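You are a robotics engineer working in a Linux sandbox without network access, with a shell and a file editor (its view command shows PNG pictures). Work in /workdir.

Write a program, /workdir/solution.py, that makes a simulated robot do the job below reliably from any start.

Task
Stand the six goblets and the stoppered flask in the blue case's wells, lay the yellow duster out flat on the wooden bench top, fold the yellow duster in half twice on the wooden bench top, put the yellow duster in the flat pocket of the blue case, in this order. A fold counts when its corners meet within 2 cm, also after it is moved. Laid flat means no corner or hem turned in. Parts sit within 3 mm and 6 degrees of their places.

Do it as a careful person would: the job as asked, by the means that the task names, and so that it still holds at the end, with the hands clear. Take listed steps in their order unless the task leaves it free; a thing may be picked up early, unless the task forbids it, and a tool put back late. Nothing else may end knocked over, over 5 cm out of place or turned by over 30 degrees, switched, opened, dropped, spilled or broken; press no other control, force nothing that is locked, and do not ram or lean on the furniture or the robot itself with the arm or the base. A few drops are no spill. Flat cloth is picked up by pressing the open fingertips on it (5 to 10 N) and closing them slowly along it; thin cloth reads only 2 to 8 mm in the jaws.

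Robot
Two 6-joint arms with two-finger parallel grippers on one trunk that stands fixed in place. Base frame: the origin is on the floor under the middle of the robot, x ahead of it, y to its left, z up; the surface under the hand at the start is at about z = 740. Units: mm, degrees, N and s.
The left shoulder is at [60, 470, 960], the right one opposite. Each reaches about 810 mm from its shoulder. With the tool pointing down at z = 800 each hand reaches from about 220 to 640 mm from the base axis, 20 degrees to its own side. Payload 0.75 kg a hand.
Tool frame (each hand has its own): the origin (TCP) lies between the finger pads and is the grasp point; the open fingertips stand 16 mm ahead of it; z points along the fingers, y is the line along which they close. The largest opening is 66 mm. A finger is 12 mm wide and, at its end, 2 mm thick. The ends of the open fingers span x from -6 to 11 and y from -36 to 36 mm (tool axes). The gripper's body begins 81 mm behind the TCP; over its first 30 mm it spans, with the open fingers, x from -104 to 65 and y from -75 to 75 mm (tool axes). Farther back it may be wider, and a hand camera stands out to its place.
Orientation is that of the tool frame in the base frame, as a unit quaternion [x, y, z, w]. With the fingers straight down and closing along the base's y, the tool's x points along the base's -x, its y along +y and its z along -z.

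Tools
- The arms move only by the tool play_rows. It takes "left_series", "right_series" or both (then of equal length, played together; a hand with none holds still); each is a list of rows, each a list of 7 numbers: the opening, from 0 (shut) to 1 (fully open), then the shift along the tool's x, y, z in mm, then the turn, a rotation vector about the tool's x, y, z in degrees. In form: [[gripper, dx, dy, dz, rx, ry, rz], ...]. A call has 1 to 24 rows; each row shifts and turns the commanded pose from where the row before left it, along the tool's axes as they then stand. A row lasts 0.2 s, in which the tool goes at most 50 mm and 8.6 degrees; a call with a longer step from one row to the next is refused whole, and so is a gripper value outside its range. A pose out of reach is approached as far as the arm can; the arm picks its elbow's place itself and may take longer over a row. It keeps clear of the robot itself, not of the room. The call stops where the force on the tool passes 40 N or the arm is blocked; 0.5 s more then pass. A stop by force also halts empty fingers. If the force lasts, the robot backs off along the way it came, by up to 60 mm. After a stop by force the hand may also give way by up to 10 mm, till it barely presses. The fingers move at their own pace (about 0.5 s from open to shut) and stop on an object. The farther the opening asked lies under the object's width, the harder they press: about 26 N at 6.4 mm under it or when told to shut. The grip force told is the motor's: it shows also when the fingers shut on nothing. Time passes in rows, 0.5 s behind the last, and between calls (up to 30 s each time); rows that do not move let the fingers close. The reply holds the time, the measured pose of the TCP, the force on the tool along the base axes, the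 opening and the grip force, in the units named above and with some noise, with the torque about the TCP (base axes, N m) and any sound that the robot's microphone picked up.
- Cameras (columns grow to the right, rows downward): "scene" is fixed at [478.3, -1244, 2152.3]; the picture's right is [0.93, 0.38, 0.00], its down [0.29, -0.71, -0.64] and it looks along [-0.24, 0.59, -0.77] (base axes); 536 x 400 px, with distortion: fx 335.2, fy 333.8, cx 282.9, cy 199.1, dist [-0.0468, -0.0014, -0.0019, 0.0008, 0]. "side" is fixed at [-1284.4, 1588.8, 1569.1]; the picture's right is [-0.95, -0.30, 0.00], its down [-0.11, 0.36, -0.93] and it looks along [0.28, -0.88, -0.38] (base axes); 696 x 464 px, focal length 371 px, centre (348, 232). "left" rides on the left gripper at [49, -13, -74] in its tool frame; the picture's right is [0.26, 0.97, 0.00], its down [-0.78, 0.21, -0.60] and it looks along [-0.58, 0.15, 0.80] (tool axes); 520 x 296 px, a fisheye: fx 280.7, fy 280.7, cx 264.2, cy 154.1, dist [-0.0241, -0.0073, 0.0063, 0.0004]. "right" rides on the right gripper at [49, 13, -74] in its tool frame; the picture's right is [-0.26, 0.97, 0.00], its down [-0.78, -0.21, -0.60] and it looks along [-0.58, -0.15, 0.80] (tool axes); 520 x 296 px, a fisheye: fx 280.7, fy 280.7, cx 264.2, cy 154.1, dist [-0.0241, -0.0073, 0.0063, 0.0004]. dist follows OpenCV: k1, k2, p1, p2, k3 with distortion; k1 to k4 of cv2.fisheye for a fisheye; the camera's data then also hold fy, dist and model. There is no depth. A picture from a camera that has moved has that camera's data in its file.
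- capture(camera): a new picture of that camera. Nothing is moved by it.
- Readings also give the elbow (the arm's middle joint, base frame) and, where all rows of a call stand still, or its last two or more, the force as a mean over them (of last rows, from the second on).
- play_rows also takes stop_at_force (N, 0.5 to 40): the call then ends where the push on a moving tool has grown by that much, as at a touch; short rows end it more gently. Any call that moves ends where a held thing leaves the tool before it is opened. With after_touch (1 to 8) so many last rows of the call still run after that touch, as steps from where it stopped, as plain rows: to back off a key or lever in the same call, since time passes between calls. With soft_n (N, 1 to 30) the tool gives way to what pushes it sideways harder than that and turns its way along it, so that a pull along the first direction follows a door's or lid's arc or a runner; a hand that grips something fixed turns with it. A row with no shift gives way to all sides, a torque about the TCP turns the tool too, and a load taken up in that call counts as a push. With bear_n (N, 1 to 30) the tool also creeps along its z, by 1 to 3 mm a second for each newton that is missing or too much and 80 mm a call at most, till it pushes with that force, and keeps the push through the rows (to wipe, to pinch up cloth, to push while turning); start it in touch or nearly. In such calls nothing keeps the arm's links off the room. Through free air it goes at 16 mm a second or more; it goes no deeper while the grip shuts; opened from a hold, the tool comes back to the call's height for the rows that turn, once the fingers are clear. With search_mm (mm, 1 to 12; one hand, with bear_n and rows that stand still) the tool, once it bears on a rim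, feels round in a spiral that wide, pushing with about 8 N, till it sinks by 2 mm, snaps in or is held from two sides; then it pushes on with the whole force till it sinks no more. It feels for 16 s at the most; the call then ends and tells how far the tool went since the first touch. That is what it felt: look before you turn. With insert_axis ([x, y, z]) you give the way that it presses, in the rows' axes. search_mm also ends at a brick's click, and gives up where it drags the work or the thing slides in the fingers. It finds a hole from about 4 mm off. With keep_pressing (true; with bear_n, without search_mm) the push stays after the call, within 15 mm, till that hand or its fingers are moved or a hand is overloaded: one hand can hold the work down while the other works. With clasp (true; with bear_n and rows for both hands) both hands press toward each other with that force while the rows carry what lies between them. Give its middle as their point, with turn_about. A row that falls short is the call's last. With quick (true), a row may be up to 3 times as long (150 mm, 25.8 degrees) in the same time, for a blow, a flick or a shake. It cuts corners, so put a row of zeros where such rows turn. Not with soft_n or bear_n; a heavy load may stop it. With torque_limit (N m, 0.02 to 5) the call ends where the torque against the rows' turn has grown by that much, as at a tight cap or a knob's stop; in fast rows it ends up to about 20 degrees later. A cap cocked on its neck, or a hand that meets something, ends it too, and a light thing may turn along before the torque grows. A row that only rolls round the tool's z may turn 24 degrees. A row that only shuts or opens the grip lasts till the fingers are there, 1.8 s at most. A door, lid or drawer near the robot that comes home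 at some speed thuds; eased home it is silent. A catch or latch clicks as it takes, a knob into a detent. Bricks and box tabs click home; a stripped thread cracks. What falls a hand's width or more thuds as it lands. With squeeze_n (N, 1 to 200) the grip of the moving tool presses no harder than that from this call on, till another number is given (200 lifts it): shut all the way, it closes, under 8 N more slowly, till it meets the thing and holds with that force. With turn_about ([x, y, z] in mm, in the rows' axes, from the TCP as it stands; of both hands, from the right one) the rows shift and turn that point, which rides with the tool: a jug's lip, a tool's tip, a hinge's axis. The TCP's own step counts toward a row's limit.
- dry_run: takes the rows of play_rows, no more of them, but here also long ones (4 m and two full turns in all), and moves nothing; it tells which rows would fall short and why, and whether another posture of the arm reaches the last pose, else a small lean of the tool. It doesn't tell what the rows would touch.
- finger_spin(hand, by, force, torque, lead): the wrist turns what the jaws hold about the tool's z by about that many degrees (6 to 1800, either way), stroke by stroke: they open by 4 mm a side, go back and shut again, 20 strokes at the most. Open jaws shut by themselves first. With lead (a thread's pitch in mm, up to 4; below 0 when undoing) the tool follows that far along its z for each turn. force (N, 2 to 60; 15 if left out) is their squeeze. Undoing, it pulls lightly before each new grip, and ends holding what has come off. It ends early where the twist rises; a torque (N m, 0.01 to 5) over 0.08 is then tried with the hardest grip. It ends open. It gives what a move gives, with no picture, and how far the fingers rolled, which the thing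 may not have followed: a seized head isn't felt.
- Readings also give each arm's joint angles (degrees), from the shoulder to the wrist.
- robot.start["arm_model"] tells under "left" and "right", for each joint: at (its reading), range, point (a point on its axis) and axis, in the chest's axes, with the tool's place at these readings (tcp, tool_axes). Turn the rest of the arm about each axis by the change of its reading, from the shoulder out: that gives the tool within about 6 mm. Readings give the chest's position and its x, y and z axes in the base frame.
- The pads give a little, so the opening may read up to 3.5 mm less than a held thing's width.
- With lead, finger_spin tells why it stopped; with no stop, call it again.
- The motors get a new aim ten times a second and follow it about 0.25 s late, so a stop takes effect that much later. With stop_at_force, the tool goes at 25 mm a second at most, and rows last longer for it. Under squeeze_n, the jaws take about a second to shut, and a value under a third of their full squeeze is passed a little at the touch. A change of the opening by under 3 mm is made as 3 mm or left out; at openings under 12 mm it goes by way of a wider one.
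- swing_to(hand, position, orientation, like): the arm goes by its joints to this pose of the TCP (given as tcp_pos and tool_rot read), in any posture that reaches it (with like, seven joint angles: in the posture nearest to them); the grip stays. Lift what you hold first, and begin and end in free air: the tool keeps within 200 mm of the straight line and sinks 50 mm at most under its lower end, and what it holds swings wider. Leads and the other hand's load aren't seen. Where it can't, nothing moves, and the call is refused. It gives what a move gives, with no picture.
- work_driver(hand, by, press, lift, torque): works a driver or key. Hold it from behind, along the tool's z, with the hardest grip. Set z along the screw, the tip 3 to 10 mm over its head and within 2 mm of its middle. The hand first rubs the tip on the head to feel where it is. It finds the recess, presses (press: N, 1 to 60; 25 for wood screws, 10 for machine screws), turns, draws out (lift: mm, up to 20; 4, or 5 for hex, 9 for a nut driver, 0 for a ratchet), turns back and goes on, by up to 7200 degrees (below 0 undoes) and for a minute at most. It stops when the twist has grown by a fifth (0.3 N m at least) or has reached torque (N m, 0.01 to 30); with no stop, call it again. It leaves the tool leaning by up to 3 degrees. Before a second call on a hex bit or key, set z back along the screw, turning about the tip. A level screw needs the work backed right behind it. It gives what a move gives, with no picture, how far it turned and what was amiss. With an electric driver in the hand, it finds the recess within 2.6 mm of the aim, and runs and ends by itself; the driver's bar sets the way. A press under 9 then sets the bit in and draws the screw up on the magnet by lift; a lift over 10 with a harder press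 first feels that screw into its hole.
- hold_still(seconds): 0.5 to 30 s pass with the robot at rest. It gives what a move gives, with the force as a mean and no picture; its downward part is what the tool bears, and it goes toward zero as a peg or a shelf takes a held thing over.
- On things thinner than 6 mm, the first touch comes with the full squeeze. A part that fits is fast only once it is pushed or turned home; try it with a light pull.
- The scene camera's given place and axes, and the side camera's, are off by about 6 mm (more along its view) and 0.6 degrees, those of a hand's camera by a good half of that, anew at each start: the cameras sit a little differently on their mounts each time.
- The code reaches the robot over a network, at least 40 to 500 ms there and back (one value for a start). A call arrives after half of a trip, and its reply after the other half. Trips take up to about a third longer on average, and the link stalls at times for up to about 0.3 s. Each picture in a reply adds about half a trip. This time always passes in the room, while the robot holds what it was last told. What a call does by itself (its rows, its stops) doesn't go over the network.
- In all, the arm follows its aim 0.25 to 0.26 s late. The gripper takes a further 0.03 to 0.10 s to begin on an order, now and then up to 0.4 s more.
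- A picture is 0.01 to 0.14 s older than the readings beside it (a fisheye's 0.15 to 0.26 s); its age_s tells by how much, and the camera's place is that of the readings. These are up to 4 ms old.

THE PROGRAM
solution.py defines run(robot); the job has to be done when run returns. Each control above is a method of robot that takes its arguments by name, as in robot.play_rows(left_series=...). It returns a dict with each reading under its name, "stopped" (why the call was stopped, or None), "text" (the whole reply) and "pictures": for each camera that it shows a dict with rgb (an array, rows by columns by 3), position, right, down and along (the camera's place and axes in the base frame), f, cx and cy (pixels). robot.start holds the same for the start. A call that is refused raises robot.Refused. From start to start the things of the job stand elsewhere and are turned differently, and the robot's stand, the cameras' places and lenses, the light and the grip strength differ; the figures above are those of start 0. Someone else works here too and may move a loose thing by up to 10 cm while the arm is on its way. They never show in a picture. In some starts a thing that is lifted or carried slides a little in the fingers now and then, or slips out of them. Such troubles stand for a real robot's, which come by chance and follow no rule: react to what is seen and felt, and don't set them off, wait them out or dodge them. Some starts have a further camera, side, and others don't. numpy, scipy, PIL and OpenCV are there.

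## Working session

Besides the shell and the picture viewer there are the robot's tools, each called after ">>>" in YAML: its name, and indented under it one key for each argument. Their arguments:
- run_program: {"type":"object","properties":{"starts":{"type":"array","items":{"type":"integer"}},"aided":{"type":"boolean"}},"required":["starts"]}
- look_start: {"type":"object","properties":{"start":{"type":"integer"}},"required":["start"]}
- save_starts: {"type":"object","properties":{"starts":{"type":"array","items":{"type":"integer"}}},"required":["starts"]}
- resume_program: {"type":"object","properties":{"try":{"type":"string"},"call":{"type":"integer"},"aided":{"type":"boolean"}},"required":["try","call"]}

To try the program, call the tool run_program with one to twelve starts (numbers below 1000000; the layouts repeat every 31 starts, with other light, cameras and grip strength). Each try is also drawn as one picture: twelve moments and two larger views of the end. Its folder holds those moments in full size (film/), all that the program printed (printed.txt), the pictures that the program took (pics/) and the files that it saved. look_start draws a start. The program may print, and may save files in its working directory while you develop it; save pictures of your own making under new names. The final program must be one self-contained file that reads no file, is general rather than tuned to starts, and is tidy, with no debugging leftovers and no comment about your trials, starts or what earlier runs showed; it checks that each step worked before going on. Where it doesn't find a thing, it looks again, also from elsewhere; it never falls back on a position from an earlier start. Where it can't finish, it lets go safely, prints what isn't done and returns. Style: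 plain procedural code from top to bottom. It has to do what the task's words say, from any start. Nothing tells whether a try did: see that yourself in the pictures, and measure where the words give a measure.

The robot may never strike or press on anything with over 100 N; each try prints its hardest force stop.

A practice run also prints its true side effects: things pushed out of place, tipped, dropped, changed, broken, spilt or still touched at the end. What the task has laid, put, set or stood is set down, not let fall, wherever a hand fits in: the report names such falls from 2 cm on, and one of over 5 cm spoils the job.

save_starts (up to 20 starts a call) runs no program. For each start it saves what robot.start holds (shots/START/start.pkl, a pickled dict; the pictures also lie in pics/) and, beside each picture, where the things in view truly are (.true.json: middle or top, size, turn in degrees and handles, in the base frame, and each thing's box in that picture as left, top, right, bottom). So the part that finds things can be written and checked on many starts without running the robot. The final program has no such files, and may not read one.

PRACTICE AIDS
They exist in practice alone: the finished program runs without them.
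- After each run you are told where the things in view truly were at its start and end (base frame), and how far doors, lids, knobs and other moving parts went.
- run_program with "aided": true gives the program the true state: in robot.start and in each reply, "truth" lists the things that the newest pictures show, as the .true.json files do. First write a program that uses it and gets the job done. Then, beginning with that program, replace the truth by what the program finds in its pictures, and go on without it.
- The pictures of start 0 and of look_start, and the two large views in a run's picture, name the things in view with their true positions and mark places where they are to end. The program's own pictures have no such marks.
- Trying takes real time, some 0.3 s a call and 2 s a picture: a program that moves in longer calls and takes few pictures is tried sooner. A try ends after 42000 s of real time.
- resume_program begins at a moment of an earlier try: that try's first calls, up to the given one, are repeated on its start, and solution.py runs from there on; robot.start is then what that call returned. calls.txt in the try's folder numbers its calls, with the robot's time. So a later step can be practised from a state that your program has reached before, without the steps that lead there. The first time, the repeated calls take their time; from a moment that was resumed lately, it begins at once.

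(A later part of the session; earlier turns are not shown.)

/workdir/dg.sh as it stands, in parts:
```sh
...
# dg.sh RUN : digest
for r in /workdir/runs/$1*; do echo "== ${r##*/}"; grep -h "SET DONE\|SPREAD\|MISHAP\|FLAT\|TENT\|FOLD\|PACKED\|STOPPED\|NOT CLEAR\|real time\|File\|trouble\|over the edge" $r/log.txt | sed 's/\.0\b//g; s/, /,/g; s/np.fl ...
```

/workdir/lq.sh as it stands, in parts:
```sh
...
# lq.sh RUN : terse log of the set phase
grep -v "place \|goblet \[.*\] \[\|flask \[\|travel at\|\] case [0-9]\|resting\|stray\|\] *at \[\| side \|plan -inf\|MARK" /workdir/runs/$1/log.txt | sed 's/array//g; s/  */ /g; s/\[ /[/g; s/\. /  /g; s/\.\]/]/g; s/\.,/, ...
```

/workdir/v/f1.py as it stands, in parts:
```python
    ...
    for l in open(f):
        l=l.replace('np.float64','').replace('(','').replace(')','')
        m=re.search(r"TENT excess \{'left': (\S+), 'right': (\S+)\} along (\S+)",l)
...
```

```bash
cd /workdir && for s in 211 204 208 130 218 209 223 222; do echo "== $s"; grep -h "BEFORE\|SLID\|PULLED\|DIAG\|TENT\|MISHAP\|FOLD1\|FOLD2\|TOP edges" runs/104_start$s/log.txt | sed 's/\.0\b//g; s/, /,/g; s/np.float64//g; s/corners \[\[.*\]\] //; s/ {}//; s/area [0-9]* //; s/^\[[0-9]* /[/' | cut -c1-120; done
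```

```text
== 211
[292s] BEFORE open 0.97 top 748 sides [272,269,275,266,389,376]
[292s] DIAG true [389,376] frame [399,384] extent [389,378] heading 138
[320s] SLID 100 open 0.96 top 760 sides [274,270,254,271,386,370]
[342s] SLID 75 open 0.92 top 771 sides [230,271,275,271,377,361]
[380s] PULLED open 0.97 top 751 sides [273,271,269,267,378,386]
[380s] DIAG true [378,386] frame [380,396] extent [378,386] heading 73
[450s] TENT excess {'left': (6.6),'right': (-0.8)} along 1
[485s] FOLD1 sides [139,281,143,280] dents [5,5,5,3] open 0.52 APART [7,9]
[585s] FOLD2 sides [139,141,144,142] dents [6,2,4,2] open 0.27 APART [6,6,7,8,9,11]
[590s] TOP edges 0 0 0 inset 62
== 204
[524s] BEFORE open 0.97 top 748 sides [272,267,269,264,381,377]
[524s] DIAG true [381,377] frame [386,392] extent [382,379] heading 22
[546s] SLID 49 open 0.97 top 746 sides [269,267,272,269,381,380]
[582s] PULLED open 0.9 top 750 sides [264,253,267,262,358,381]
[582s] DIAG true [358,381] frame [354,397] extent [358,384] heading 47
[708s] TENT excess {'left': (5.6),'right': (8.4)} along 7.6
[738s] FOLD1 sides [139,280,138,280] dents [2,1,5,2] open 0.50 APART [6,20]
[845s] FOLD2 sides [140,140,140,142] dents [2,2,3,2] open 0.27 APART [6,7,9,12,15,20]
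[849s] TOP edges 0 0 0 inset 62
== 208
[298s] BEFORE open 0.99 top 753 sides [266,270,275,274,390,378]
[298s] DIAG true [390,378] frame [398,387] extent [391,379] heading 134
[321s] SLID 103 open 0.87 top 760 sides [270,198,274,276,370,347]
[337s] SLID 77 open 0.91 top 757 sides [275,236,273,256,377,357]
[357s] SLID 59 open 0.94 top 764 sides [249,269,275,267,381,367]
[402s] PULLED open 0.96 top 747 sides [269,271,266,271,374,387]
[402s] DIAG true [374,387] frame [373,401] extent [374,389] heading 58
[466s] TENT excess {'left': (6.7),'right': (6.9)} along 11.5
[495s] FOLD1 sides [142,283,139,279] dents [3,5,7,3] open 0.52 APART [4,4]
[668s] FOLD2 sides [141,141,142,143] dents [3,2,3,2] open 0.27 APART [2,4,5,7,7,9]
[672s] TOP edges 0 0 0 inset 62
== 130
[269s] BEFORE open 0.97 top 753 sides [272,266,263,275,387,374]
[269s] DIAG true [387,374] frame [397,376] extent [388,372] heading 132
[286s] SLID 100 open 0.94 top 768 sides [230,270,272,275,384,355]
[317s] SLID 76 open 0.91 top 770 sides [268,265,240,274,378,363]
[347s] SLID 66 open 0.98 top 748 sides [271,265,266,275,385,377]
[388s] PULLED open 0.92 top 749 sides [259,261,264,267,360,383]
[388s] DIAG true [360,383] frame [356,395] extent [358,381] heading 65
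[485s] TENT excess {'left': (13.6),'right': (12.1)} along 6.6
[506s] MISHAP its halves came out unequal
[521s] BEFORE open 0.97 top 748 sides [273,269,268,262,379,379]
[521s] DIAG true [379,379] frame [382,390] extent [376,378] heading 49
[540s] SLID 56 open 0.94 top 754 sides [269,271,273,247,380,368]
[587s] PULLED open 0.93 top 749 sides [267,259,266,262,364,382]
[587s] DIAG true [364,382] frame [362,396] extent [362,381] heading 55
[707s] TENT excess {'left': (11.6),'right': (5.5)} along 2.9
[740s] FOLD1 sides [143,281,142,278] dents [2,5,6,2] open 0.50 APART [5,6]
== 218
[236s] BEFORE open 0.97 top 752 sides [265,270,276,268,386,377]
[236s] DIAG true [386,377] frame [393,379] extent [383,373] heading 134
[261s] SLID 101 open 0.91 top 769 sides [273,269,222,272,377,353]
[291s] SLID 76 open 0.88 top 770 sides [232,271,269,262,375,355]
[311s] SLID 66 open 0.96 top 762 sides [259,268,275,270,384,374]
[344s] PULLED open 0.93 top 752 sides [263,266,260,268,363,384]
[344s] DIAG true [363,384] frame [358,397] extent [361,383] heading 65
[468s] TENT excess {'left': (4.7),'right': (4.9)} along 3.8
[498s] FOLD1 sides [138,281,144,280] dents [13,5,6,6] open 0.50 APART [5,8]
[600s] FOLD2 sides [141,143,144,136] dents [4,3,4,2] open 0.26 APART [3,4,5,7,7,10]
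[603s] TOP edges 0 0 0 inset 62
== 209
[374s] BEFORE open 0.96 top 753 sides [267,272,272,256,380,374]
[374s] DIAG true [380,374] frame [387,389] extent [382,378] heading 23
[393s] SLID 47 open 0.97 top 749 sides [268,270,271,264,383,376]
[407s] SLID 50 open 0.97 top 748 sides [269,268,271,267,384,376]
[419s] SLID 49 open 0.97 top 747 sides [268,267,271,269,384,376]
[431s] SLID 49 open 0.98 top 748 sides [269,267,271,268,384,376]
[444s] SLID 49 open 0.97 top 748 sides [268,267,271,269,384,376]
[456s] SLID 49 open 0.97 top 747 sides [268,267,271,269,384,376]
[456s] PULLED open 0.97 top 747 sides [268,267,271,269,384,376]
[456s] DIAG true [384,376] frame [392,390] extent [384,379] heading 49
[527s] TENT excess {'left': (8.7),'right': (8.3)} along -2.9
[552s] FOLD1 sides [143,283,138,280] dents [0,5,8,1] open 0.50 APART [6,8]
[634s] FOLD2 sides [142,144,141,146] dents [5,5,4,2] open 0.26 APART [1,4,4,5,5,6]
[637s] TOP edges 0 0 0 inset 62
== 223
[295s] BEFORE open 0.97 top 747 sides [269,270,274,271,386,381]
[295s] DIAG true [386,381] frame [385,392] extent [383,381] heading 43
[343s] PULLED open 0.92 top 752 sides [271,265,270,257,363,389]
[343s] DIAG true [363,389] frame [351,404] extent [360,388] heading 42
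[428s] TENT excess {'left': (12.5),'right': (0.4)} along 3.8
[450s] MISHAP its halves came out unequal
[500s] BEFORE open 0.98 top 747 sides [269,273,274,272,384,386]
[500s] DIAG true [384,386] frame [383,400] extent [382,387] heading 29
[518s] SLID 48 open 0.99 top 747 sides [270,273,273,272,384,387]
[565s] PULLED open 0.91 top 754 sides [268,266,265,258,359,388]
[565s] DIAG true [359,388] frame [346,405] extent [355,388] heading 46
[675s] TENT excess {'left': (13),'right': (1.6)} along 3.7
[698s] MISHAP its halves came out unequal
[712s] BEFORE open 0.98 top 747 sides [269,269,273,275,382,386]
[712s] DIAG true [382,386] frame [377,396] extent [373,384] heading 40
[755s] PULLED open 0.92 top 750 sides [268,264,267,261,364,386]
[755s] DIAG true [364,386] frame [354,402] extent [359,386] heading 39
[834s] TENT excess {'left': (13.4),'right': (3.6)} along 6.1
== 222
[804s] BEFORE open 0.98 top 749 sides [271,270,271,264,378,383]
[804s] DIAG true [378,383] frame [385,397] extent [379,384] heading 172
[828s] SLID 147 open 0.89 top 761 sides [271,272,231,266,376,358]
[847s] SLID 125 open 0.9 top 755 sides [271,233,266,272,373,362]
```

```bash
cd /workdir && for s in 219 126; do echo == $s; awk '/take stopper/{p=1} p' runs/104_start$s/log.txt | grep "take \| at \[\|shut\|held\|down\|PLUG\|trouble\|stopped\|plan [0-9-]*\.[0-9] " | sed 's/array//g; s/  */ /g; s/\[ /[/g; s/\.,/,/g; s/\.\]/]/g' | cut -c1-120 | head -70; done
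```

```text
== 219
[240 418s] take stopper [-0.5 -3.3 -2. -5.1 -1.6 1.6] 0.78
[242 421s] at [-2.8 -2. -2. -0. 0.6 0.3]
[243 422s] shut 0.0 [-1.5 -0.5 1.3 -0.3 0.5 0.3]
[317 618s] plan -27.7 ['stopper', (([548, -324, 761]), -3, 5), (([561, -34, 881]), -96, 80)]
[348 689s] plan -27.5 ['stopper', (([547, -324, 761]), -5, 6), (([560, -34, 881]), -96, 80)]
[358 702s] plan -6.6 ['stopper', (([543, -323, 766]), -2, 15), (([563, -34, 884]), -84, 70)]
[361 707s] take stopper [-0.9 -0.3 -1.5 0. 0.6 -0.7] 0.66
[363 710s] at [4.6 3.6 3.6 0.2 -0.9 -0.1]
[374 730s] plan -27.4 ['stopper', (([553, -331, 758]), -43, 34), (([551, -21, 888]), -12, 85)]
[384 743s] plan -9.7 ['stopper', (([537, -323, 760]), -183, 18), (([552, -21, 890]), -12, 75)]
[387 749s] take stopper [-2.7 -0.1 -1.2 0. 1.1 1.2] 0.69
[389 752s] at [7.9 3.7 8.9 0.4 -1.4 -0.4]
[400 773s] plan -25.8 ['stopper', (([551, -329, 758]), -48, 37), (([553, -21, 891]), -12, 70)]
[410 786s] plan -13.5 ['stopper', (([545, -323, 763]), 0, 16), (([563, -35, 882]), -84, 75)]
[413 791s] take stopper [-1.5 -1.2 -1.5 -0. 2.3 -0.6] 0.7
[415 795s] at [4.8 4. 6.2 0.4 -1. -0.1]
[426 814s] plan -27.5 ['stopper', (([553, -330, 758]), -44, 35), (([551, -20, 888]), -12, 85)]
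[436 828s] plan -13.4 ['stopper', (([540, -323, 765]), -181, 8), (([550, -23, 887]), 0, 95)]
[439 834s] take stopper [0.6 -0.3 -2.2 0. 2.1 0.6] 0.67
[441 837s] at [1.1 1.2 4.6 0.3 -0.1 0.3]
[442 838s] shut 20.5 [1.4 2.6 4.7 0.2 -0.3 0.2]
[445 849s] held [1.2 -0.8 -0.2 -0.2 1.4 0. ] 0.83
[447 851s] held [0.7 -0.3 0.5 -0.4 0. 0. ] 0.89
[447 851s] File "solution.py", line 3377, in run | File "solution.py", line 3479, in main | File "solution.py", line 320
== 126
[203 310s] take stopper [-1.4 3.7 -0.7 -2.1 -0.7 1.1] 0.85
[205 314s] at [2. -1.1 0.9 -0.2 -0.5 -0.1]
[206 315s] shut 20.6 [2.2 -0.5 1.4 -0. -0.5 -0.1]
[208 320s] held [0.2 -2.4 1.3 -0.5 0.5 0. ] 0.75
[210 321s] held [0.1 -0.1 0. -0.2 0.6 -0. ] 0.76
[211 324s] lip down [-1.9 -2.1 13.3]
[212 325s] down [-0.5 0.4 13.4] [12.9 21.6 -3.1] 20.6
[214 327s] held [-0.6 0.1 -0.1 0.1 1.2 -0. ] 0.8
[215 329s] lip down [-1.8 -2.7 12.2]
[216 331s] down [-0.3 -0.3 12.2] [13.8 21. -4. ] 20.6
[218 332s] held [-0.3 0.1 0.2 0.6 1.1 -0. ] 0.79
[219 335s] lip down [-3.5 -1.7 11.1]
[220 336s] down [-2. 1.2 11.1] [11.4 18.5 -4.7] 20.6
[223 341s] held [0.3 0.1 1.7 -1.7 4.3 0.2] 0.55
[225 343s] held [-0.4 -0. 1.2 -1. 2.1 -0.1] 0.42
[226 347s] down [-0. 0.4 0.4] [-2. -1.2 10.8] 20.6
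[237 366s] plan -18.2 ['stopper', (([459, -265, 769]), 28, 34), (([562, -24, 892]), 84, 60)]
[247 379s] plan 3.9 ['stopper', (([457, -266, 769]), 24, 34), (([558, -18, 894]), 24, 45)]
[250 383s] take stopper [-2.4 -0.9 1.2 -1.9 3.9 0.9] 0.67
[252 386s] at [1.5 -0.2 1. 0.1 -0.3 0.2]
[253 387s] shut 20.6 [-0.1 2. 0.9 0.2 -0.2 -0.1]
[255 391s] held [-2. -2.7 1.6 -1.3 4.1 -0. ] 0.81
[257 393s] held [-0.6 -0.3 0.1 -0.5 1.2 -0. ] 0.91
[258 396s] down [-1.3 0.1 5.3] [-1.8 -1.3 8.4] 20.6
[285 428s] PLUG [-0.2 -0. 0.2] 0.74 [0.74, 0.56] 2 [([560.0, -18.0, 883.0], 1)]
```

```bash
cd /workdir && wc -l src/*.py && cat src/f_pack.py
```

```text
   438 src/a_core.py
   340 src/b_see.py
    78 src/c_room.py
   278 src/d_cloth_see.py
   250 src/e_cloth.py
   371 src/f_flat.py
   322 src/f_fold.py
   111 src/f_pack.py
   408 src/g_set_see.py
   610 src/h_set.py
    40 src/i_run.py
    36 src/t_again.py
     7 src/t_cloth.py
    28 src/t_drop.py
    27 src/t_dropflask.py
     7 src/t_fold.py
     6 src/t_fold1.py
     6 src/t_full.py
     7 src/t_lib.py
     7 src/t_pack.py
    23 src/t_pinch.py
    10 src/t_plug.py
     7 src/t_plugv.py
    31 src/t_pull.py
    11 src/t_respread.py
    11 src/t_scrape.py
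     5 src/t_set.py
    18 src/t_tent.py
    10 src/t_unfold.py
   196 src/z_dev.py
  3699 total


# ---------------------------------------------------------------- into the pocket

# The way of the clamp beside the corners, from the pocket's middle. Its last stroke draws out a lengthwise pleat.
INTO_POCKET = [(-16, -66, 122), (-12, -50, 102), (-5, -18, 72), (3, 15, 42), (8, 36, 18), (12, 44, 9), (37, 45, 9)]
PATIENCE = 6000.0                # seconds after which the duster is not begun again


def turn_square(square):
    """Turn the folded duster by a quarter, pressing near its corners, so that its hems face the bench's end."""
    frame = frame_of(square)
    spot = frame[1] + 58 * unit(frame.mean(0) - frame[1])
    goal = np.array([405, min(spot[1] + 170, bench_end() - 55)])
    if not drag(spot, goal - spot, 180 - lengthwise(frame), opening=44, across=True):
        raise Trouble("the folded duster is out of reach")
    WORLD["folds"] = [0, 90]
    square = resurvey(box_round(goal - 30, 190), 0.25)
    dev_folded("turned", square)  #DEV
    return square


def over_pocket(x, y, height):
    """The left hand's pose over a place in the pocket, leaning as far as the reach needs."""
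    spot = carry(WORLD["case"], POCKET_MIDDLE + (x, y, 0))
    for lean in range(20, 80, 2):
        T = sloping(spot, POCKET - BENCH + height, -lean, heading(WORLD["case"][:3, 0]))
        if reachable("left", shifted(T, 10 * toward(bearing("left", spot)))):
            return T
    return None


def look_into_pocket():
    go("left", overhead(box_round(carry(WORLD["case"], POCKET_MIDDLE), 200), 135), grip=FULL, rest=2)
    view = snap("left")
    refind_case(view)
    return shape_from(bench_map(view, POCKET + 4))


def carry_to_pocket(square, slack):
    """Clamp all layers of the square beside their corners, and bring it to the pocket."""
    look_into_pocket()
    clamp_end(checked_square(turn_square(square), slack + 2), 0.25, 38)
    lay_in_pocket()


def lay_in_pocket():
    """Lift the clamped square and draw it down into the pocket from the right to the left."""
    tip, stations = tip_of("left")[:2], ((10, 60, -30), (50, 150, -20), (110, 210, -20))
    lead({"left": [sloping(tip - (0, back), height, lean) for back, height, lean in stations]}, speed=14)
    lead({"left": [over_pocket(-10, -55, 190)]}, speed=22, rest=5)
    lead({"left": [over_pocket(*station) for station in INTO_POCKET]}, speed=12, rest=1)
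    unclamp()


def rise_of_corners(shape):
    """How far the packed duster's corners stand up. Seen aslant, what is raised seems to lie farther off than from above."""
    from_above, spot = pocket_places(shape["outline"]), carry(WORLD["case"], POCKET_MIDDLE + (30, 30, 0))
    park("left")
    go("right", viewpoint(spot, bearing("right", spot), 280, range(22, 0, -4)), grip=FULL, rest=2)
    view = snap("right")
    park("right")
    follow_case(view, 0.3)
    aslant, eye = shape_from(bench_map(view, POCKET + 4, 3)), view["T"][:3, 3]
    dev_shape(aslant, None, "glance"); view["tag"] = "aslant"  #DEV
    if aslant is None:
        return 0.0
    near, far = (np.linalg.norm(places - pocket_places(eye[:2]), axis=1).max() for places in (from_above, pocket_places(aslant["outline"])))
    dev_print("RISE", round((1 - near / far) * (eye[2] - POCKET), 1), round(near), round(far), round(eye[2] - POCKET))  #DEV
    return (1 - near / far) * (eye[2] - POCKET)


def in_pocket(slack):
    """Look whether the duster lies wholly in the pocket, with its layers still on one another."""
    shape = look_into_pocket()
    dev_shape(shape, None, "glance"); dev_folded("PACKED", shape); dev_mark("packed")  #DEV
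    dev_print("room", shape and np.r_[POCKET_SIZE / 2 + pocket_places(shape["outline"]).min(0), POCKET_SIZE / 2 - pocket_places(shape["outline"]).max(0)].round())  #DEV
    return (shape is not None and shape["area"] > 0.19 * DUSTER ** 2 and sides_of(frame_of(shape)).max() < DUSTER / 2 + 11 + slack
            and np.all(np.abs(pocket_places(shape["outline"])) < POCKET_SIZE / 2 + 3) and rise_of_corners(shape) < 13 + slack)


def see_to_duster():
    """Lay the duster out, fold it twice and put it in the pocket; after a mishap, begin again."""
    WORLD["rods"] = [(carry(WORLD["case"], (x, y, POCKET)), carry(WORLD["case"], (x, y, 885 if radius > 20 else 830)), radius + 3)
                     for x, y, radius in WELLS]
    WORLD.update(daring=0, folds=[])             # folds: the headings of those that the duster lies in
    park("right")
    for attempt in range(24):
        if WORLD["clock"] > PATIENCE:
            break
        try:
            shape = iron(find_duster())
            if shape is None:
                continue
            if not lies_flat(shape, min(2 + 0.4 * attempt, 6)):
                dev_print("SPREAD"); dev_budget()  #DEV
                tell("The duster covers %.0f %% of its size and is taken up." % (100 * shape["area"] / DUSTER ** 2))
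                spread(shape, attempt)
                continue
            dev_report("FLAT"); dev_mark("flat")  #DEV
            tell("The duster lies flat.")
            slack = 0.4 * max(attempt - 6, 0)
            carry_to_pocket(second_fold(first_fold(shape, slack), slack), slack)
            if in_pocket(slack):
                return
            raise Trouble("it does not lie neatly in the pocket")
        except Trouble as trouble:
            tell("The duster is begun again: %s." % trouble)
            dev_print("MISHAP", trouble); dev_now("mishap")  #DEV
            put_duster_down()
    raise Trouble("the duster has been begun too often")
```

```bash
cd /workdir && cat src/f_fold.py
```

```text
# ---------------------------------------------------------------- folding

# As LAYING, for cloth that hangs doubled.
HALF_LAYING = np.array([(0, 138), (24, 114), (60, 86), (104, 48), (130, 18), (144, 8)])
GAIN = 5.0                       # the half that comes to lie on top reaches so much farther there
CREEP = {"left": 0.0, "right": 1.5}      # of the fingertips, forward, as they press


def resurvey(points, share):
    """Map the duster again; it has to cover about this share of its full size."""
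    shape = survey(points)
    if shape is None or not 0.86 * share < shape["area"] / DUSTER ** 2 < 1.17 * share:
        raise Trouble("the duster does not lie as it should")
    return shape


def lengthwise(frame):
    """The heading of the frame's near and far sides."""
    return heading(frame[3] + frame[2] - frame[0] - frame[1])


def diagonals_of(frame):
    """The frame's diagonals, from the right to the left."""
    return [way * np.sign(way[1]) for way in frame[2:] - frame[:2]]


def pull_square(shape, way):
    """Wrinkles shorten the flat duster's diagonal along `way`. Pin one end of that, and stroke its other end outward."""
    goal = np.array([400, board_side() + 195])
    for _ in range(6):
        middle = frame_of(shape).mean(0)
        pin = middle - 128 * unit(way)
        T = pinch_pose("right", pin, 80)
        if T is not None and pin[0] > BENCH_EDGE + 25 and 30 < heading(way) < 75:
            press_on("right", T)
            drag(middle + 122 * unit(way), 40 * unit(way), opening=PINCH_OPENING, force=6)
            move("right", raised("right", tool("right"), 45), speed=16)
            anchor("right")
            withdraw("right")
            return resurvey(box_round(middle, 330), 0.95)
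        swivel = np.clip(50 - heading(way), -60, 60)
        slide(shape, goal - middle, swivel)
        shape = resurvey(box_round(goal, 330), 0.95)
        way = max(diagonals_of(frame_of(shape)), key=lambda other: abs(other @ toward(heading(way) + 0.7 * swivel)[:2]))
        dev_report("SLID %.0f" % heading(way))  #DEV
    return shape


def middle_pinch(hand, spot, inward):
    """A pinch just inside a side hem, with its pleat across that hem; None if out of reach."""
    poses = (pinch_pose(hand, spot + inset * inward, heading(inward) + off)
             for off, inset in product((0, -5, 5, -10, 10), (16 - 2 * SIDE[hand], 22, 30, 12)))
    return next((T for T in poses if T is not None), None)


def hems_beside(hand, inward):
    """How far the near and the far hem lie from a hand's fingertips, by its own camera; nan where it cannot tell."""
    view, reaches = snap(hand), []
    view["tag"] = "hems"; view["dots"] = []  #DEV
    score, (r, g, _) = yellowness_on_bench(view), np.moveaxis(cv2.blur(view["image"], (3, 3)), -1, 0)
    score[(r < 85) | (score < 1) & (r < 1.1 * g)] = np.nan       # neither cloth nor wood
    ahead, aside = np.meshgrid(np.arange(-6, 150, 3.0), np.arange(50, 190.0), indexing="ij")
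    for side in (-1, 1):
        outward = toward(heading(inward) + 90 * side * SIDE[hand])
        grid = np.r_[tip_of(hand)[:2], BENCH + 1] + ahead[..., None] * np.r_[inward, 0] + aside[..., None] * outward
        seen = sample(score, project(view, grid), np.nan)
        edge = (seen[:, :-6] > 1) & (seen[:, 3:-3] < 1) & (seen[:, 6:] < 1) & (grid[:, :-6, 0] > BENCH_EDGE + 7)
        along, off = ahead[edge.any(1), 0], (aside[:, :-6] * edge).max(1)[edge.any(1)] + 0.5
        view["dots"] += list(np.r_[tip_of(hand)[:2], BENCH + 1] + along[:, None] * np.r_[inward, 0] + off[:, None] * outward)  #DEV
        near = np.abs(off - np.percentile((aside * (seen > 1)).max(1), 90)) < 12
        if np.sum(near) < 8:
            reaches.append(np.nan)
            continue
        slope = np.polyfit(along[near], off[near], 1)[0] * min(np.ptp(along[near]) / 120, 1) ** 2
        reaches.append(np.median((off - slope * along)[near]))
        dev_print("  hem", side, np.sum(near), "from", along[near].min(), "to", along[near].max(), "slope", round(np.degrees(slope), 1), "at", round(reaches[-1], 1))  #DEV
    dev_hems(hand, inward, reaches)  #DEV
    return np.array(reaches)


def aim_at_middle(hand, T, inward, size):
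    """Look from just above the pinch T, and shift it till the cloth reaches equally far on both its sides."""
    go(hand, raised(hand, T, 150), grip=FULL)
    go(hand, raised(hand, T, 85), rest=2)
    near, far = hems_beside(hand, inward)
    forward, tip = toward(heading(inward) + 90 * SIDE[hand])[:2], carry(T, FINGERTIP)[:2]
    halves = [half for half in (far - size / 2, size / 2 - near) if not np.isnan(half)]
    shift = np.mean(halves) + (tip_of(hand)[:2] - tip) @ forward - CREEP[hand] if halves else 0.0
    shift += ARM[hand].get("aim beyond", 0)
    dev_print("aim", hand, "shift", round(shift, 1), "extra", 2 * CREEP[hand], "size", round(size), round(near + far, 1))  #DEV
    poses = (pinch_pose(hand, tip + np.clip(shift, -16, 16) * forward + deeper * inward, stance(T)[3] + off)
             for off, deeper in product((0, -5, 5, -10), (0, 4, -4, 8)))
    return next((P for P in poses if P is not None), None)


def folding_place(yaw):
    """Where the flat duster's middle is to lie for the right hand to reach the middle of its right hem."""
    for daring, (aside, margin), x in product(range(WORLD["daring"], 7, 2), ((56, 25), (46, 15)), range(395, 305, -5)):
        WORLD["daring"] = daring
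        if pinch_pose("right", (x + margin, board_side() + aside), yaw) is not None:
            return np.array([x, board_side() + aside]) + 122 * toward(yaw)[:2]
    raise Trouble("the right hand cannot reach the bench beside the case")


def take_middles(shape):
    """Slide the flat duster to where both hands reach it, and pinch the middles of its side hems.

    Returns how far its far hem lies to the left of its near one."""
    yaw = 86
    goal = folding_place(yaw)
    for count in range(8):
        WORLD["daring"] = min(WORLD["daring"] + 2 * (count > 2), 6)
        frame = frame_of(shape)
        frame = np.roll(frame, -int(np.argmin([abs(wrapped(heading(frame[k - 1] - frame[k]) - yaw)) for k in range(4)])), 0)
        whole = frame[[0, 3], 0].min() > BENCH_EDGE - 5
        size, ahead = sides_of(frame)[[0, 2]].mean() if whole else DUSTER - 3, unit(frame[1] + frame[2] - frame[0] - frame[3])
        leftward = unit(frame[2] - frame[1] + whole * (frame[3] - frame[0]))
        skew, poses = 0.6 * DUSTER * ahead @ leftward, {}
        for hand, corner in (("right", frame[1]), ("left", frame[2])):
            poses[hand] = middle_pinch(hand, corner - size / 2 * ahead, -SIDE[hand] * leftward)
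        dev_print("frame", frame.round().tolist(), "goal", goal.round(), "skew", round(skew, 1)); dev_report("")  #DEV
        for hand in ("right", "left"):
            if all(T is not None for T in poses.values()):
                poses[hand] = aim_at_middle(hand, poses[hand], -SIDE[hand] * leftward, size)
        if all(T is not None for T in poses.values()):
            press_on("right", poses["right"])        # so that the other pinch does not shift the cloth under it
            if not (pinch("left", poses["left"]) and gather("right", poses["right"])):
                raise Trouble("a pinch missed")
            dev_now("pinched")  #DEV
            return skew
        park("right")
        slide(shape, goal - frame.mean(0), yaw - lengthwise(frame))
        shape = resurvey(box_round(goal, 330), 0.95)
    raise Trouble("the flat duster could not be slid within both hands' reach")


def check_halves(skew, slack):
    """Lift the pinched duster like a tent and see whether its corners would meet; if not, set it down again.

    Returns how far to the left the upper half would come to lie."""
    start = {hand: tool(hand) for hand in ARM}
    forward = np.array([max(335 - min(tip_of(hand)[0] for hand in ARM), 0), 0, 0])
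    lead({hand: [raised(hand, shifted(T, forward), height) for height in (20, 40)] for hand, T in start.items()}, speed=12, rest=3)
    dev_now("tent")  #DEV
    leftward = unit((tip_of("left") - tip_of("right"))[:2])
    excess = {hand: np.diff(hems_beside(hand, -SIDE[hand] * leftward))[0] + GAIN for hand in ARM}
    skew += 0.55 * np.nan_to_num(excess["right"] - excess["left"])
    dev_print("TENT excess", {h: round(e, 1) for h, e in excess.items()}, "along", round(skew, 1))  #DEV
    if any(np.hypot((more - 3) / 9.5, (skew - 1.5) / 11) > 1 + slack / 10 for more in excess.values()):
        for hand, more in excess.items():
            ARM[hand]["aim beyond"] = np.clip(ARM[hand].get("aim beyond", 0) + np.clip(np.nan_to_num(more - 3) / 4, -3, 3), -6, 6)
        ahead = np.array([leftward[1], -leftward[0], 0])
        lead({hand: [shifted(T, forward + 4 * UP - 38 * ahead)] for hand, T in start.items()}, speed=12)
        middle = (tip_of("left") + tip_of("right"))[:2] / 2
        let_go(list(ARM))
        park("right")
        drag(middle + 85 * ahead[:2], 130 * ahead[:2], across=True)
        raise Trouble("its halves came out unequal")
    return skew


def first_fold(shape, slack):
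    """Lift the duster by its middle line till both halves hang together, and lay them down."""
    skew = check_halves(take_middles(shape), slack)
    WORLD["folds"] = [90]
    lead({hand: [raised(hand, tool(hand), 110)] for hand in ARM}, speed=14)
    span, drift = length(tip_of("left") - tip_of("right")), np.clip(4 * skew, 0, 32)
    sweep([(436, 170, drift)], span - 5)
    span = stretch() - 10
    dev_print("skew", round(skew, 1), "drift", round(drift)); dev_now("hanging"); dev_mark("fold1up")  #DEV
    # Drawn down a little sideways, the upper half comes to lie that way on the lower one.
    sweep([(436 - ahead, height, drift * (1 - ahead / HALF_LAYING[-1, 0])) for ahead, height in HALF_LAYING], span, speed=14)
    let_go(list(ARM))
    park("right")
    strip = resurvey(box_round((360, board_side() + 180), 300), 0.5)
    dev_folded("FOLD1", strip); dev_mark("fold1")  #DEV
    frame = frame_of(strip)
    if max(*(sides_of(frame) - np.tile([DUSTER / 2 + 6, DUSTER + 11.5], 2)), *(dents_of(strip, frame)[1:3] - 13)) > slack:
        raise Trouble("the corners do not meet after the first fold")
    return strip


def bench_end():
    """How far to the left the bench reaches: there the colour of its wood ends."""
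    for y in (520, 620, 420) if "bench end" not in WORLD else ():
        go("left", overhead(box_round((420, y), 300), 90), grip=FULL, rest=2)
        view = snap("left")
        r, _, b = np.moveaxis(view["image"] + 8, -1, 0)
        warmth = np.where(ARM["left"]["fingers"] | grown(yellowness(view) > 0.6, 3), np.nan, np.log(r / b))
        warmth = sample(warmth.astype(np.float32), project(view, level_grid(280, 520, y - 150, y + 250, BENCH, 1.0)), np.nan)
        steps = np.ma.masked_invalid(cv2.blur(warmth[:, :-8] - warmth[:, 8:], (5, 1)))
        step = np.where(steps.count(0) > 60, np.ma.median(steps, 0).filled(0), 0)
        dev_print("bench end", y - 146 + step.argmax(), step.max(), view["T"][:3, 3].round(), "board says", carry(WORLD["board"], [-45, 727, 0])[1])  #DEV
        if step.max() > 0.1 and steps.count(0)[max(step.argmax() - 6, 0):step.argmax() + 7].min() > 60:
            WORLD["bench end"] = y - 146.0 + step.argmax()
            break
    if "bench end" not in WORLD:
        raise Trouble("the bench's left end was not found")
    return WORLD["bench end"]


def sloping(spot, height, lean, yaw=0.0):
    """The left hand's pose with its fingers leaning to the left (or right) and closing in that plane."""
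    R = turn(2, yaw) @ turn(0, lean) @ aimed(0)
    return pose(np.array([spot[0], spot[1], BENCH + height]) - R @ FINGERTIP, R)


def from_outside(spot, height, yaw=0.0):
    """The left hand's pose for reaching in over the bench's end, as level as the arm can hold it."""
    poses = [sloping(spot, height, -lean, yaw) for lean in range(56, 30, -4)]
    return next((T for T in poses if reachable("left", shifted(T, (0, 45, 0)))), poses[-1])


def felt_end():
    """Where the left fingertips meet the bench's end; the camera may see it some millimetres off."""
    if "felt end" not in WORLD:
        T = from_outside((390, bench_end() + 16), -14)
        go("left", shifted(T, (0, 20, 90)), grip=0)
        move("left", T, speed=20)
        play({"left": still_rows("left", 14)}, bear_n=2, insert_axis=(-T[1, :3]).tolist())
        WORLD["felt end"] = np.clip(tip_of("left")[1] - 1, bench_end() - 12, bench_end() + 12)
        dev_print("felt", tip_of("left").round(1), "seen", bench_end(), ARM["left"]["force"])  #DEV
        trace("left", line(tool("left"), T) + line(T, shifted(T, (0, 20, 90))))
    return WORLD["felt end"]


def slide_to_end(shape, share, size, overhang):
    """Draw the folded duster, `size` long, along the bench till its left side sticks out over the bench's end."""
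    for count in range(9):
        frame = frame_of(shape)
        along = toward(lengthwise(frame))[:2]
        if frame[:, 1].max() > bench_end():      # what droops looks shorter than it is
            frame[2:] += (size - (frame[2:].mean(0) - frame[:2].mean(0)) @ along) * along
        end = frame[2:].mean(0)
        shift, swivel = np.array([np.clip(end[0], 345, 395), bench_end() + overhang]) - end, 90 - lengthwise(frame)
        dev_print("to end", shift.round(), round(swivel), "size", round(size))  #DEV
        if max(abs(shift[1]), abs(swivel)) < max(5, 3.5 + 0.7 * count) and abs(shift[0]) < 15:
            return frame
        if shift[1] > 150:
            shift = shift * min(1, 170 / length(shift), (shift[1] - 40) / shift[1])
        arm = -58 * along if shift[1] > 0 else -(size - 40) * along
        lost = np.array([0, -4 * (-12 < shift[1] < -4)])        # of a short stroke back, in the joints' friction
        drag(end + arm, shift + lost + turn(2, swivel)[:2, :2] @ arm - arm, swivel, across=True)
        shape = resurvey(frame + shift, share)
    raise Trouble("the folded duster could not be slid to the bench's end")


def clamp_end(shape, share, inset):
    """Slide the folded duster to the bench's end, and clamp what sticks out `inset` from its far corner.

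    The lower finger comes up under the cloth, which may droop, and stays there while the jaws shut."""
    size = min(sides_of(frame_of(shape))[[1, 3]].mean(), DUSTER if share > 0.3 else DUSTER / 2 + 8)
    end = felt_end()
    for overhang in (23, 18, 27, 21) if share > 0.3 else (28, 23, 26, 21):
        frame = slide_to_end(shape, share, size, overhang)
        dev_folded("at end", shape, frame); WORLD["frame"] = frame; dev_mark("atend%d" % round(1 / share))  #DEV
        outward = np.r_[unit(frame[2] - frame[1]), 0]
        yaw = heading(outward) - 90
        spot = frame[2] + inset * unit(frame[3] - frame[2])
        T = from_outside(spot + (end + 2 - spot[1]) * outward[:2], 1, yaw)
        widths, upper = np.linspace(FULL, 0, 8), T[:3, 1] * np.sign(T[2, 1])
        closing = [shifted(T, width / 2 * upper) for width in widths]
        low = shifted(closing[0], 1.5 * outward + (12 - FULL * upper[2]) * UP)
        before = shifted(low, 55 * outward + 12 * UP)
        go("left", shifted(before, 110 * UP), grip=FULL)
        trace("left", line(tool("left"), before) + line(before, low, 14) + line(low, closing[0], 12), rest=1)
        trace("left", closing, grips=widths, rest=3)
        dev_print("clamp tip", tip_of("left").round(1), ARM["left"]["width"], ARM["left"]["force"], stance(T).round()); dev_now("clamped")  #DEV
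        if holds_cloth("left") and ARM["left"]["width"] < 2.5 + 1.4 / share:       # thicker cloth is bunched
            return frame, stance(T)[4]
        unclamp()
        drag(frame[:2].mean(0) + 40 * outward[:2], -60 * outward[:2], across=True)
        shape = resurvey(frame - 60 * outward[:2], share)
    raise Trouble("the clamp at the bench's end missed")


def unclamp():
    set_grip("left", 16)
    T = tool("left")
    trace("left", line(T, shifted(T, -45 * T[:3, 2]), 9))
    lead({"left": [raised("left", tool("left"), 60)]})


def checked_square(square, slack):
    """Layers that do not lie on one another make a side of the twice folded duster too long or short, or notch a corner."""
    frame = frame_of(square)
    if max(*np.abs(sides_of(frame) - DUSTER / 2), *dents_of(square, frame)) > 10 + slack:
        raise Trouble("the corners do not meet after the second fold")
    return square


def check_top(square):
    """A corner of the upper half that has flopped over leaves the outline whole, but shows in the shading."""
    go("left", overhead(square["outline"][::20], 135), grip=FULL, rest=2)
    view, (x, y) = snap("left"), square["middle"]
    grid = level_grid(x - 46, x + 47, y - 46, y + 47, BENCH + 1, 1.0)
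    light = np.where(ARM["left"]["fingers"], np.nan, np.log(view["image"][..., 1] + 8)).astype(np.float32)
    light = sample(light, project(view, grid), np.nan)
    edges = np.abs(cv2.GaussianBlur(light, (0, 0), 2) - cv2.GaussianBlur(light, (0, 0), 4)) > 0.024
    dev_print("TOP edges", round(edges.mean(), 3), edges[:46, :20].sum(), edges[46:, :20].sum(), "inset", WORLD["clamp inset"]); view["tag"] = "top"  #DEV
    if edges.mean() > 0.06:
        # Next time the clamp is to be nearer to that corner.
        WORLD["clamp inset"] = np.clip(WORLD["clamp inset"] + 6 * np.sign(edges[:46, :20].sum() - edges[46:, :20].sum()), 50, 74)
        raise Trouble("a corner has flopped over in the second fold")


def second_fold(strip, slack):
    """Clamp one end of the strip and carry it over to the other end, corners onto corners."""
    frame, lean = clamp_end(strip, 0.5, WORLD.setdefault("clamp inset", 62))
    way, tip = unit(frame[1] + 3.5 * unit(frame[0] - frame[1]) - frame[2]), tip_of("left")[:2]
    beyond = 23.2 + 0.3 * (tip - frame[2]) @ way        # the drooping end is seen less surely than its usual length is known
    yaw, reach = heading(way) + 90, ((frame[1] - tip) @ way - beyond) / 2 - (felt_end() - bench_end())
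    lead({"left": [sloping(tip + reach * (1 - np.cos(k * np.pi)) * way, 4 + 4 * k + 0.88 * reach * np.sin(k * np.pi) ** (0.9 + 1.5 * k),
                           (50 + lean) * k - lean, yaw) for k in np.linspace(0, 1, 29)[1:]]}, speed=30, rest=1)
    unclamp()
    WORLD["folds"] = [90, 0]
    square = resurvey(box_round(frame.mean(0) + 70 * way, 190), 0.25)
    dev_folded("FOLD2", square); dev_mark("fold2")  #DEV
    check_top(square)
    return checked_square(square, slack)
```

```bash
cd /workdir && cat src/t_pull.py && grep -n "REGRIPS\|escapes" src/*.py && grep -n "^def " src/f_flat.py src/e_cloth.py src/d_cloth_see.py src/h_set.py
```

```text
def main(robot):
    DEV["until"] = 850
    global first_fold, carry_to_pocket
    real = first_fold

    def seen(tag, shape):
        c = dev_now(tag)
        if c is None:
            return min(diagonals_of(frame_of(shape)), key=length)
        true = [(c[i] - c[i + 2])[:2] for i in range(2)]
        ways = [max(diagonals_of(frame_of(shape)), key=lambda w: abs(w @ t)) for t in true]
        dev_print("DIAG true", [round(length(t)) for t in true], "frame", [round(length(w)) for w in ways],
                  "extent", [round(np.ptp(shape["outline"] @ unit(w))) for w in ways], "heading", round(heading(ways[1])))
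        return ways[1]

    def fold(shape, slack):
        shape = pull_square(shape, seen("BEFORE", shape))
        seen("PULLED", shape)
        return real(iron(shape), slack)

    def stop(*args):
        raise SystemError("dev end")

    first_fold, carry_to_pocket = fold, stop
    lying = any(t["centre"][2] < 755 for t in dev_truth("flask stopper"))
    get_ready(robot)
    if lying:
        return stand_set()
    see_to_duster()
src/a_core.py:274:    WORLD.update({"robot": robot, "misses": [], "escapes": [], "seated": [], "in vain": [], "daring": 0})
src/h_set.py:19:# Each time that a lying thing escapes the fingers, they next take it so much lower and nearer to its foot.
src/h_set.py:20:REGRIPS = [(0, 0), (3, 1), (5.5, 3), (3, 5), (4, -1)]
src/h_set.py:531:        lower, nearer = REGRIPS[WORLD["escapes"].count(kind) % len(REGRIPS)]
src/h_set.py:533:        WORLD["escapes"] += [kind] * (grip is None)
src/f_flat.py:14:def take_heap(shape, attempt):
src/f_flat.py:33:def open_square(shape, crease):
src/f_flat.py:50:def take_upper_layer(strip):
src/f_flat.py:60:def take_duster(shape, attempt):
src/f_flat.py:69:def swing_paths(hand, T, q):
src/f_flat.py:84:def facing(hand, hold, normal, asides, tilts):
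src/f_flat.py:94:def corner_grips(hand, tip, hems):
src/f_flat.py:99:def leeway(T, opening, sheet):
src/f_flat.py:108:def hem_grips(hand, tip, outlines, top):
src/f_flat.py:124:def clamp_plan(hand, grips):
src/f_flat.py:137:def take_lowest(hand, by_corner, by_hem=False):
src/f_flat.py:171:def trailing_corner(shape):
src/f_flat.py:181:def take_third_corner(span):
src/f_flat.py:212:def held_line(span, x, height, aside=0.0):
src/f_flat.py:219:def sweep(stations, span, speed=20.0):
src/f_flat.py:225:def hang():
src/f_flat.py:232:def lay_flat():
src/f_flat.py:242:def spread(shape, attempt):
src/f_flat.py:270:def sides_of(frame):
src/f_flat.py:274:def dents_of(shape, frame):
src/f_flat.py:279:def lies_flat(shape, slack=0.0):
src/f_flat.py:288:def full_square(shape):
src/f_flat.py:300:def tuck_of(shape, count):
src/f_flat.py:315:def scrape(shape, way, end):
src/f_flat.py:339:def iron(shape):
src/f_flat.py:365:def find_duster():
src/e_cloth.py:11:def tip_of(hand):
src/e_cloth.py:15:def nearest_yaw(hand, spot, pleat):
src/e_cloth.py:21:def tool_at(tip, yaw, tilt, roll=0.0):
src/e_cloth.py:26:def rolled(T, angle):
src/e_cloth.py:30:def stance(T):
src/e_cloth.py:37:def wheel(A, B):
src/e_cloth.py:42:def tips_at(hand, spot, height, yaw, tilt=0.0):
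src/e_cloth.py:51:def leaning(hand, spot, height, yaw):
src/e_cloth.py:61:def held_at(hand, spot, height, yaw, tilt=34.0):
src/e_cloth.py:76:def board_side():
src/e_cloth.py:81:def holds_cloth(hand):
src/e_cloth.py:85:def lead(tracks, speed=20.0, **options):
src/e_cloth.py:104:def pocket_places(points):
src/e_cloth.py:109:def pinch_pose(hand, spot, yaw, tilt=0.0):
src/e_cloth.py:118:def downward(T, force):
src/e_cloth.py:122:def press_on(hand, T):
src/e_cloth.py:132:def gather(hand, T):
src/e_cloth.py:145:def pinch(hand, T):
src/e_cloth.py:150:def let_go(hands, rise=70.0):
src/e_cloth.py:157:def drag(spot, shift, swivel=0.0, opening=56.0, across=False, back=0.0, force=3):
src/e_cloth.py:179:def slide(shape, shift, swivel):
src/e_cloth.py:191:def stretch():
src/e_cloth.py:206:def clamp(hand):
src/e_cloth.py:212:def free_middle():
src/e_cloth.py:217:def point_down(hand):
src/e_cloth.py:227:def withdraw(hand):
src/e_cloth.py:237:def put_duster_down():
src/d_cloth_see.py:11:def yellowness(view):
src/d_cloth_see.py:23:def yellowness_on_bench(view):
src/d_cloth_see.py:30:def map_points(cells):
src/d_cloth_see.py:34:def bench_map(view, z=BENCH + 1, slant=1.5):
src/d_cloth_see.py:46:def largest_patch(mask):
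src/d_cloth_see.py:55:def outline_of(patch):
src/d_cloth_see.py:66:def cross2(a, b):
src/d_cloth_see.py:70:def fit_line(points):
src/d_cloth_see.py:75:def shape_from(flat):
src/d_cloth_see.py:87:def depth_in(shape, spot):
src/d_cloth_see.py:92:def frame_of(shape):
src/d_cloth_see.py:107:def box_round(spot, size):
src/d_cloth_see.py:113:def overhead(points, twist):
src/d_cloth_see.py:131:def glance(points, twist=135):
src/d_cloth_see.py:137:def survey(points):
src/d_cloth_see.py:159:def hanging_outline(view, top):
src/d_cloth_see.py:172:def low_points(eye, sights, hidden):
src/d_cloth_see.py:180:def meeting_point(lows):
src/d_cloth_see.py:185:def hems_at(lows):
src/d_cloth_see.py:199:def lowest_corner(hand, top, height, drop):
src/d_cloth_see.py:227:def upright(sights, eye, tip):
src/d_cloth_see.py:234:def widths_of(eye, sights, hidden, tip):
src/d_cloth_see.py:245:def cone_hems(shapes, tip, axis):
src/d_cloth_see.py:254:def fit_cone(outlines, tip, top):
src/d_cloth_see.py:276:def backing(point, outlines, tip):
src/h_set.py:23:def rods_of(things):
src/h_set.py:28:def rods_about(things, but=None):
src/h_set.py:34:def is_upright(T):
src/h_set.py:38:def on_end(T):
src/h_set.py:42:def tidied(T):
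src/h_set.py:47:def uprighting(T):
src/h_set.py:53:def lies_in_case(thing):
src/h_set.py:57:def hold_of(kind, grip):
src/h_set.py:62:def opening_for(thing, grip):
src/h_set.py:68:def room_for(points, rods):
src/h_set.py:72:def grips_on(thing):
src/h_set.py:84:def backed_off(T):
src/h_set.py:89:def ease(T):
src/h_set.py:99:def best_turn(T, grip, turns, width, rods, least=2):
src/h_set.py:113:def plan_transfer(candidates, goal, things):
src/h_set.py:141:def plan_straightening(stopper, goal, others):
src/h_set.py:152:def free_places(kind, things):
src/h_set.py:162:def next_job(things):
src/h_set.py:186:def travel(T, rods, load=None):
src/h_set.py:226:def viewpoint(spot, yaw, distance, tilts=FROM_ABOVE):
src/h_set.py:232:def close_views(spot, nearest, tilts):
src/h_set.py:248:def examine(kind, T, things):
src/h_set.py:260:def check_stopper(things):
src/h_set.py:274:def survey_set(spots=SET_VIEWS, sought=("goblet",)):
src/h_set.py:302:def look_closely(thing, planned, at, others):
src/h_set.py:323:def take(kind, T, at, planned):
src/h_set.py:339:def holding():
src/h_set.py:343:def firmly_held(load):
src/h_set.py:349:def see_held(load, others):
src/h_set.py:375:def way_down(goal, grip, way, side):
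src/h_set.py:381:def best_side(kind, goal, grip, way, rods):
src/h_set.py:391:def goal_in_view(view, goal, others):
src/h_set.py:404:def press_down(T):
src/h_set.py:425:def bring_over(load, goal, way, rods):
src/h_set.py:433:def lower_by_touch():
src/h_set.py:441:def put_down(load, goal, place, others):
src/h_set.py:488:def press_home(T, goal):
src/h_set.py:499:def set_aside(load, others):
src/h_set.py:510:def back_off():
src/h_set.py:516:def transfer(thing, planned, at, goal, place, others):
src/h_set.py:555:def roll_free(thing, others):
src/h_set.py:573:def free_fallen(things):
src/h_set.py:582:def stand_set():
```

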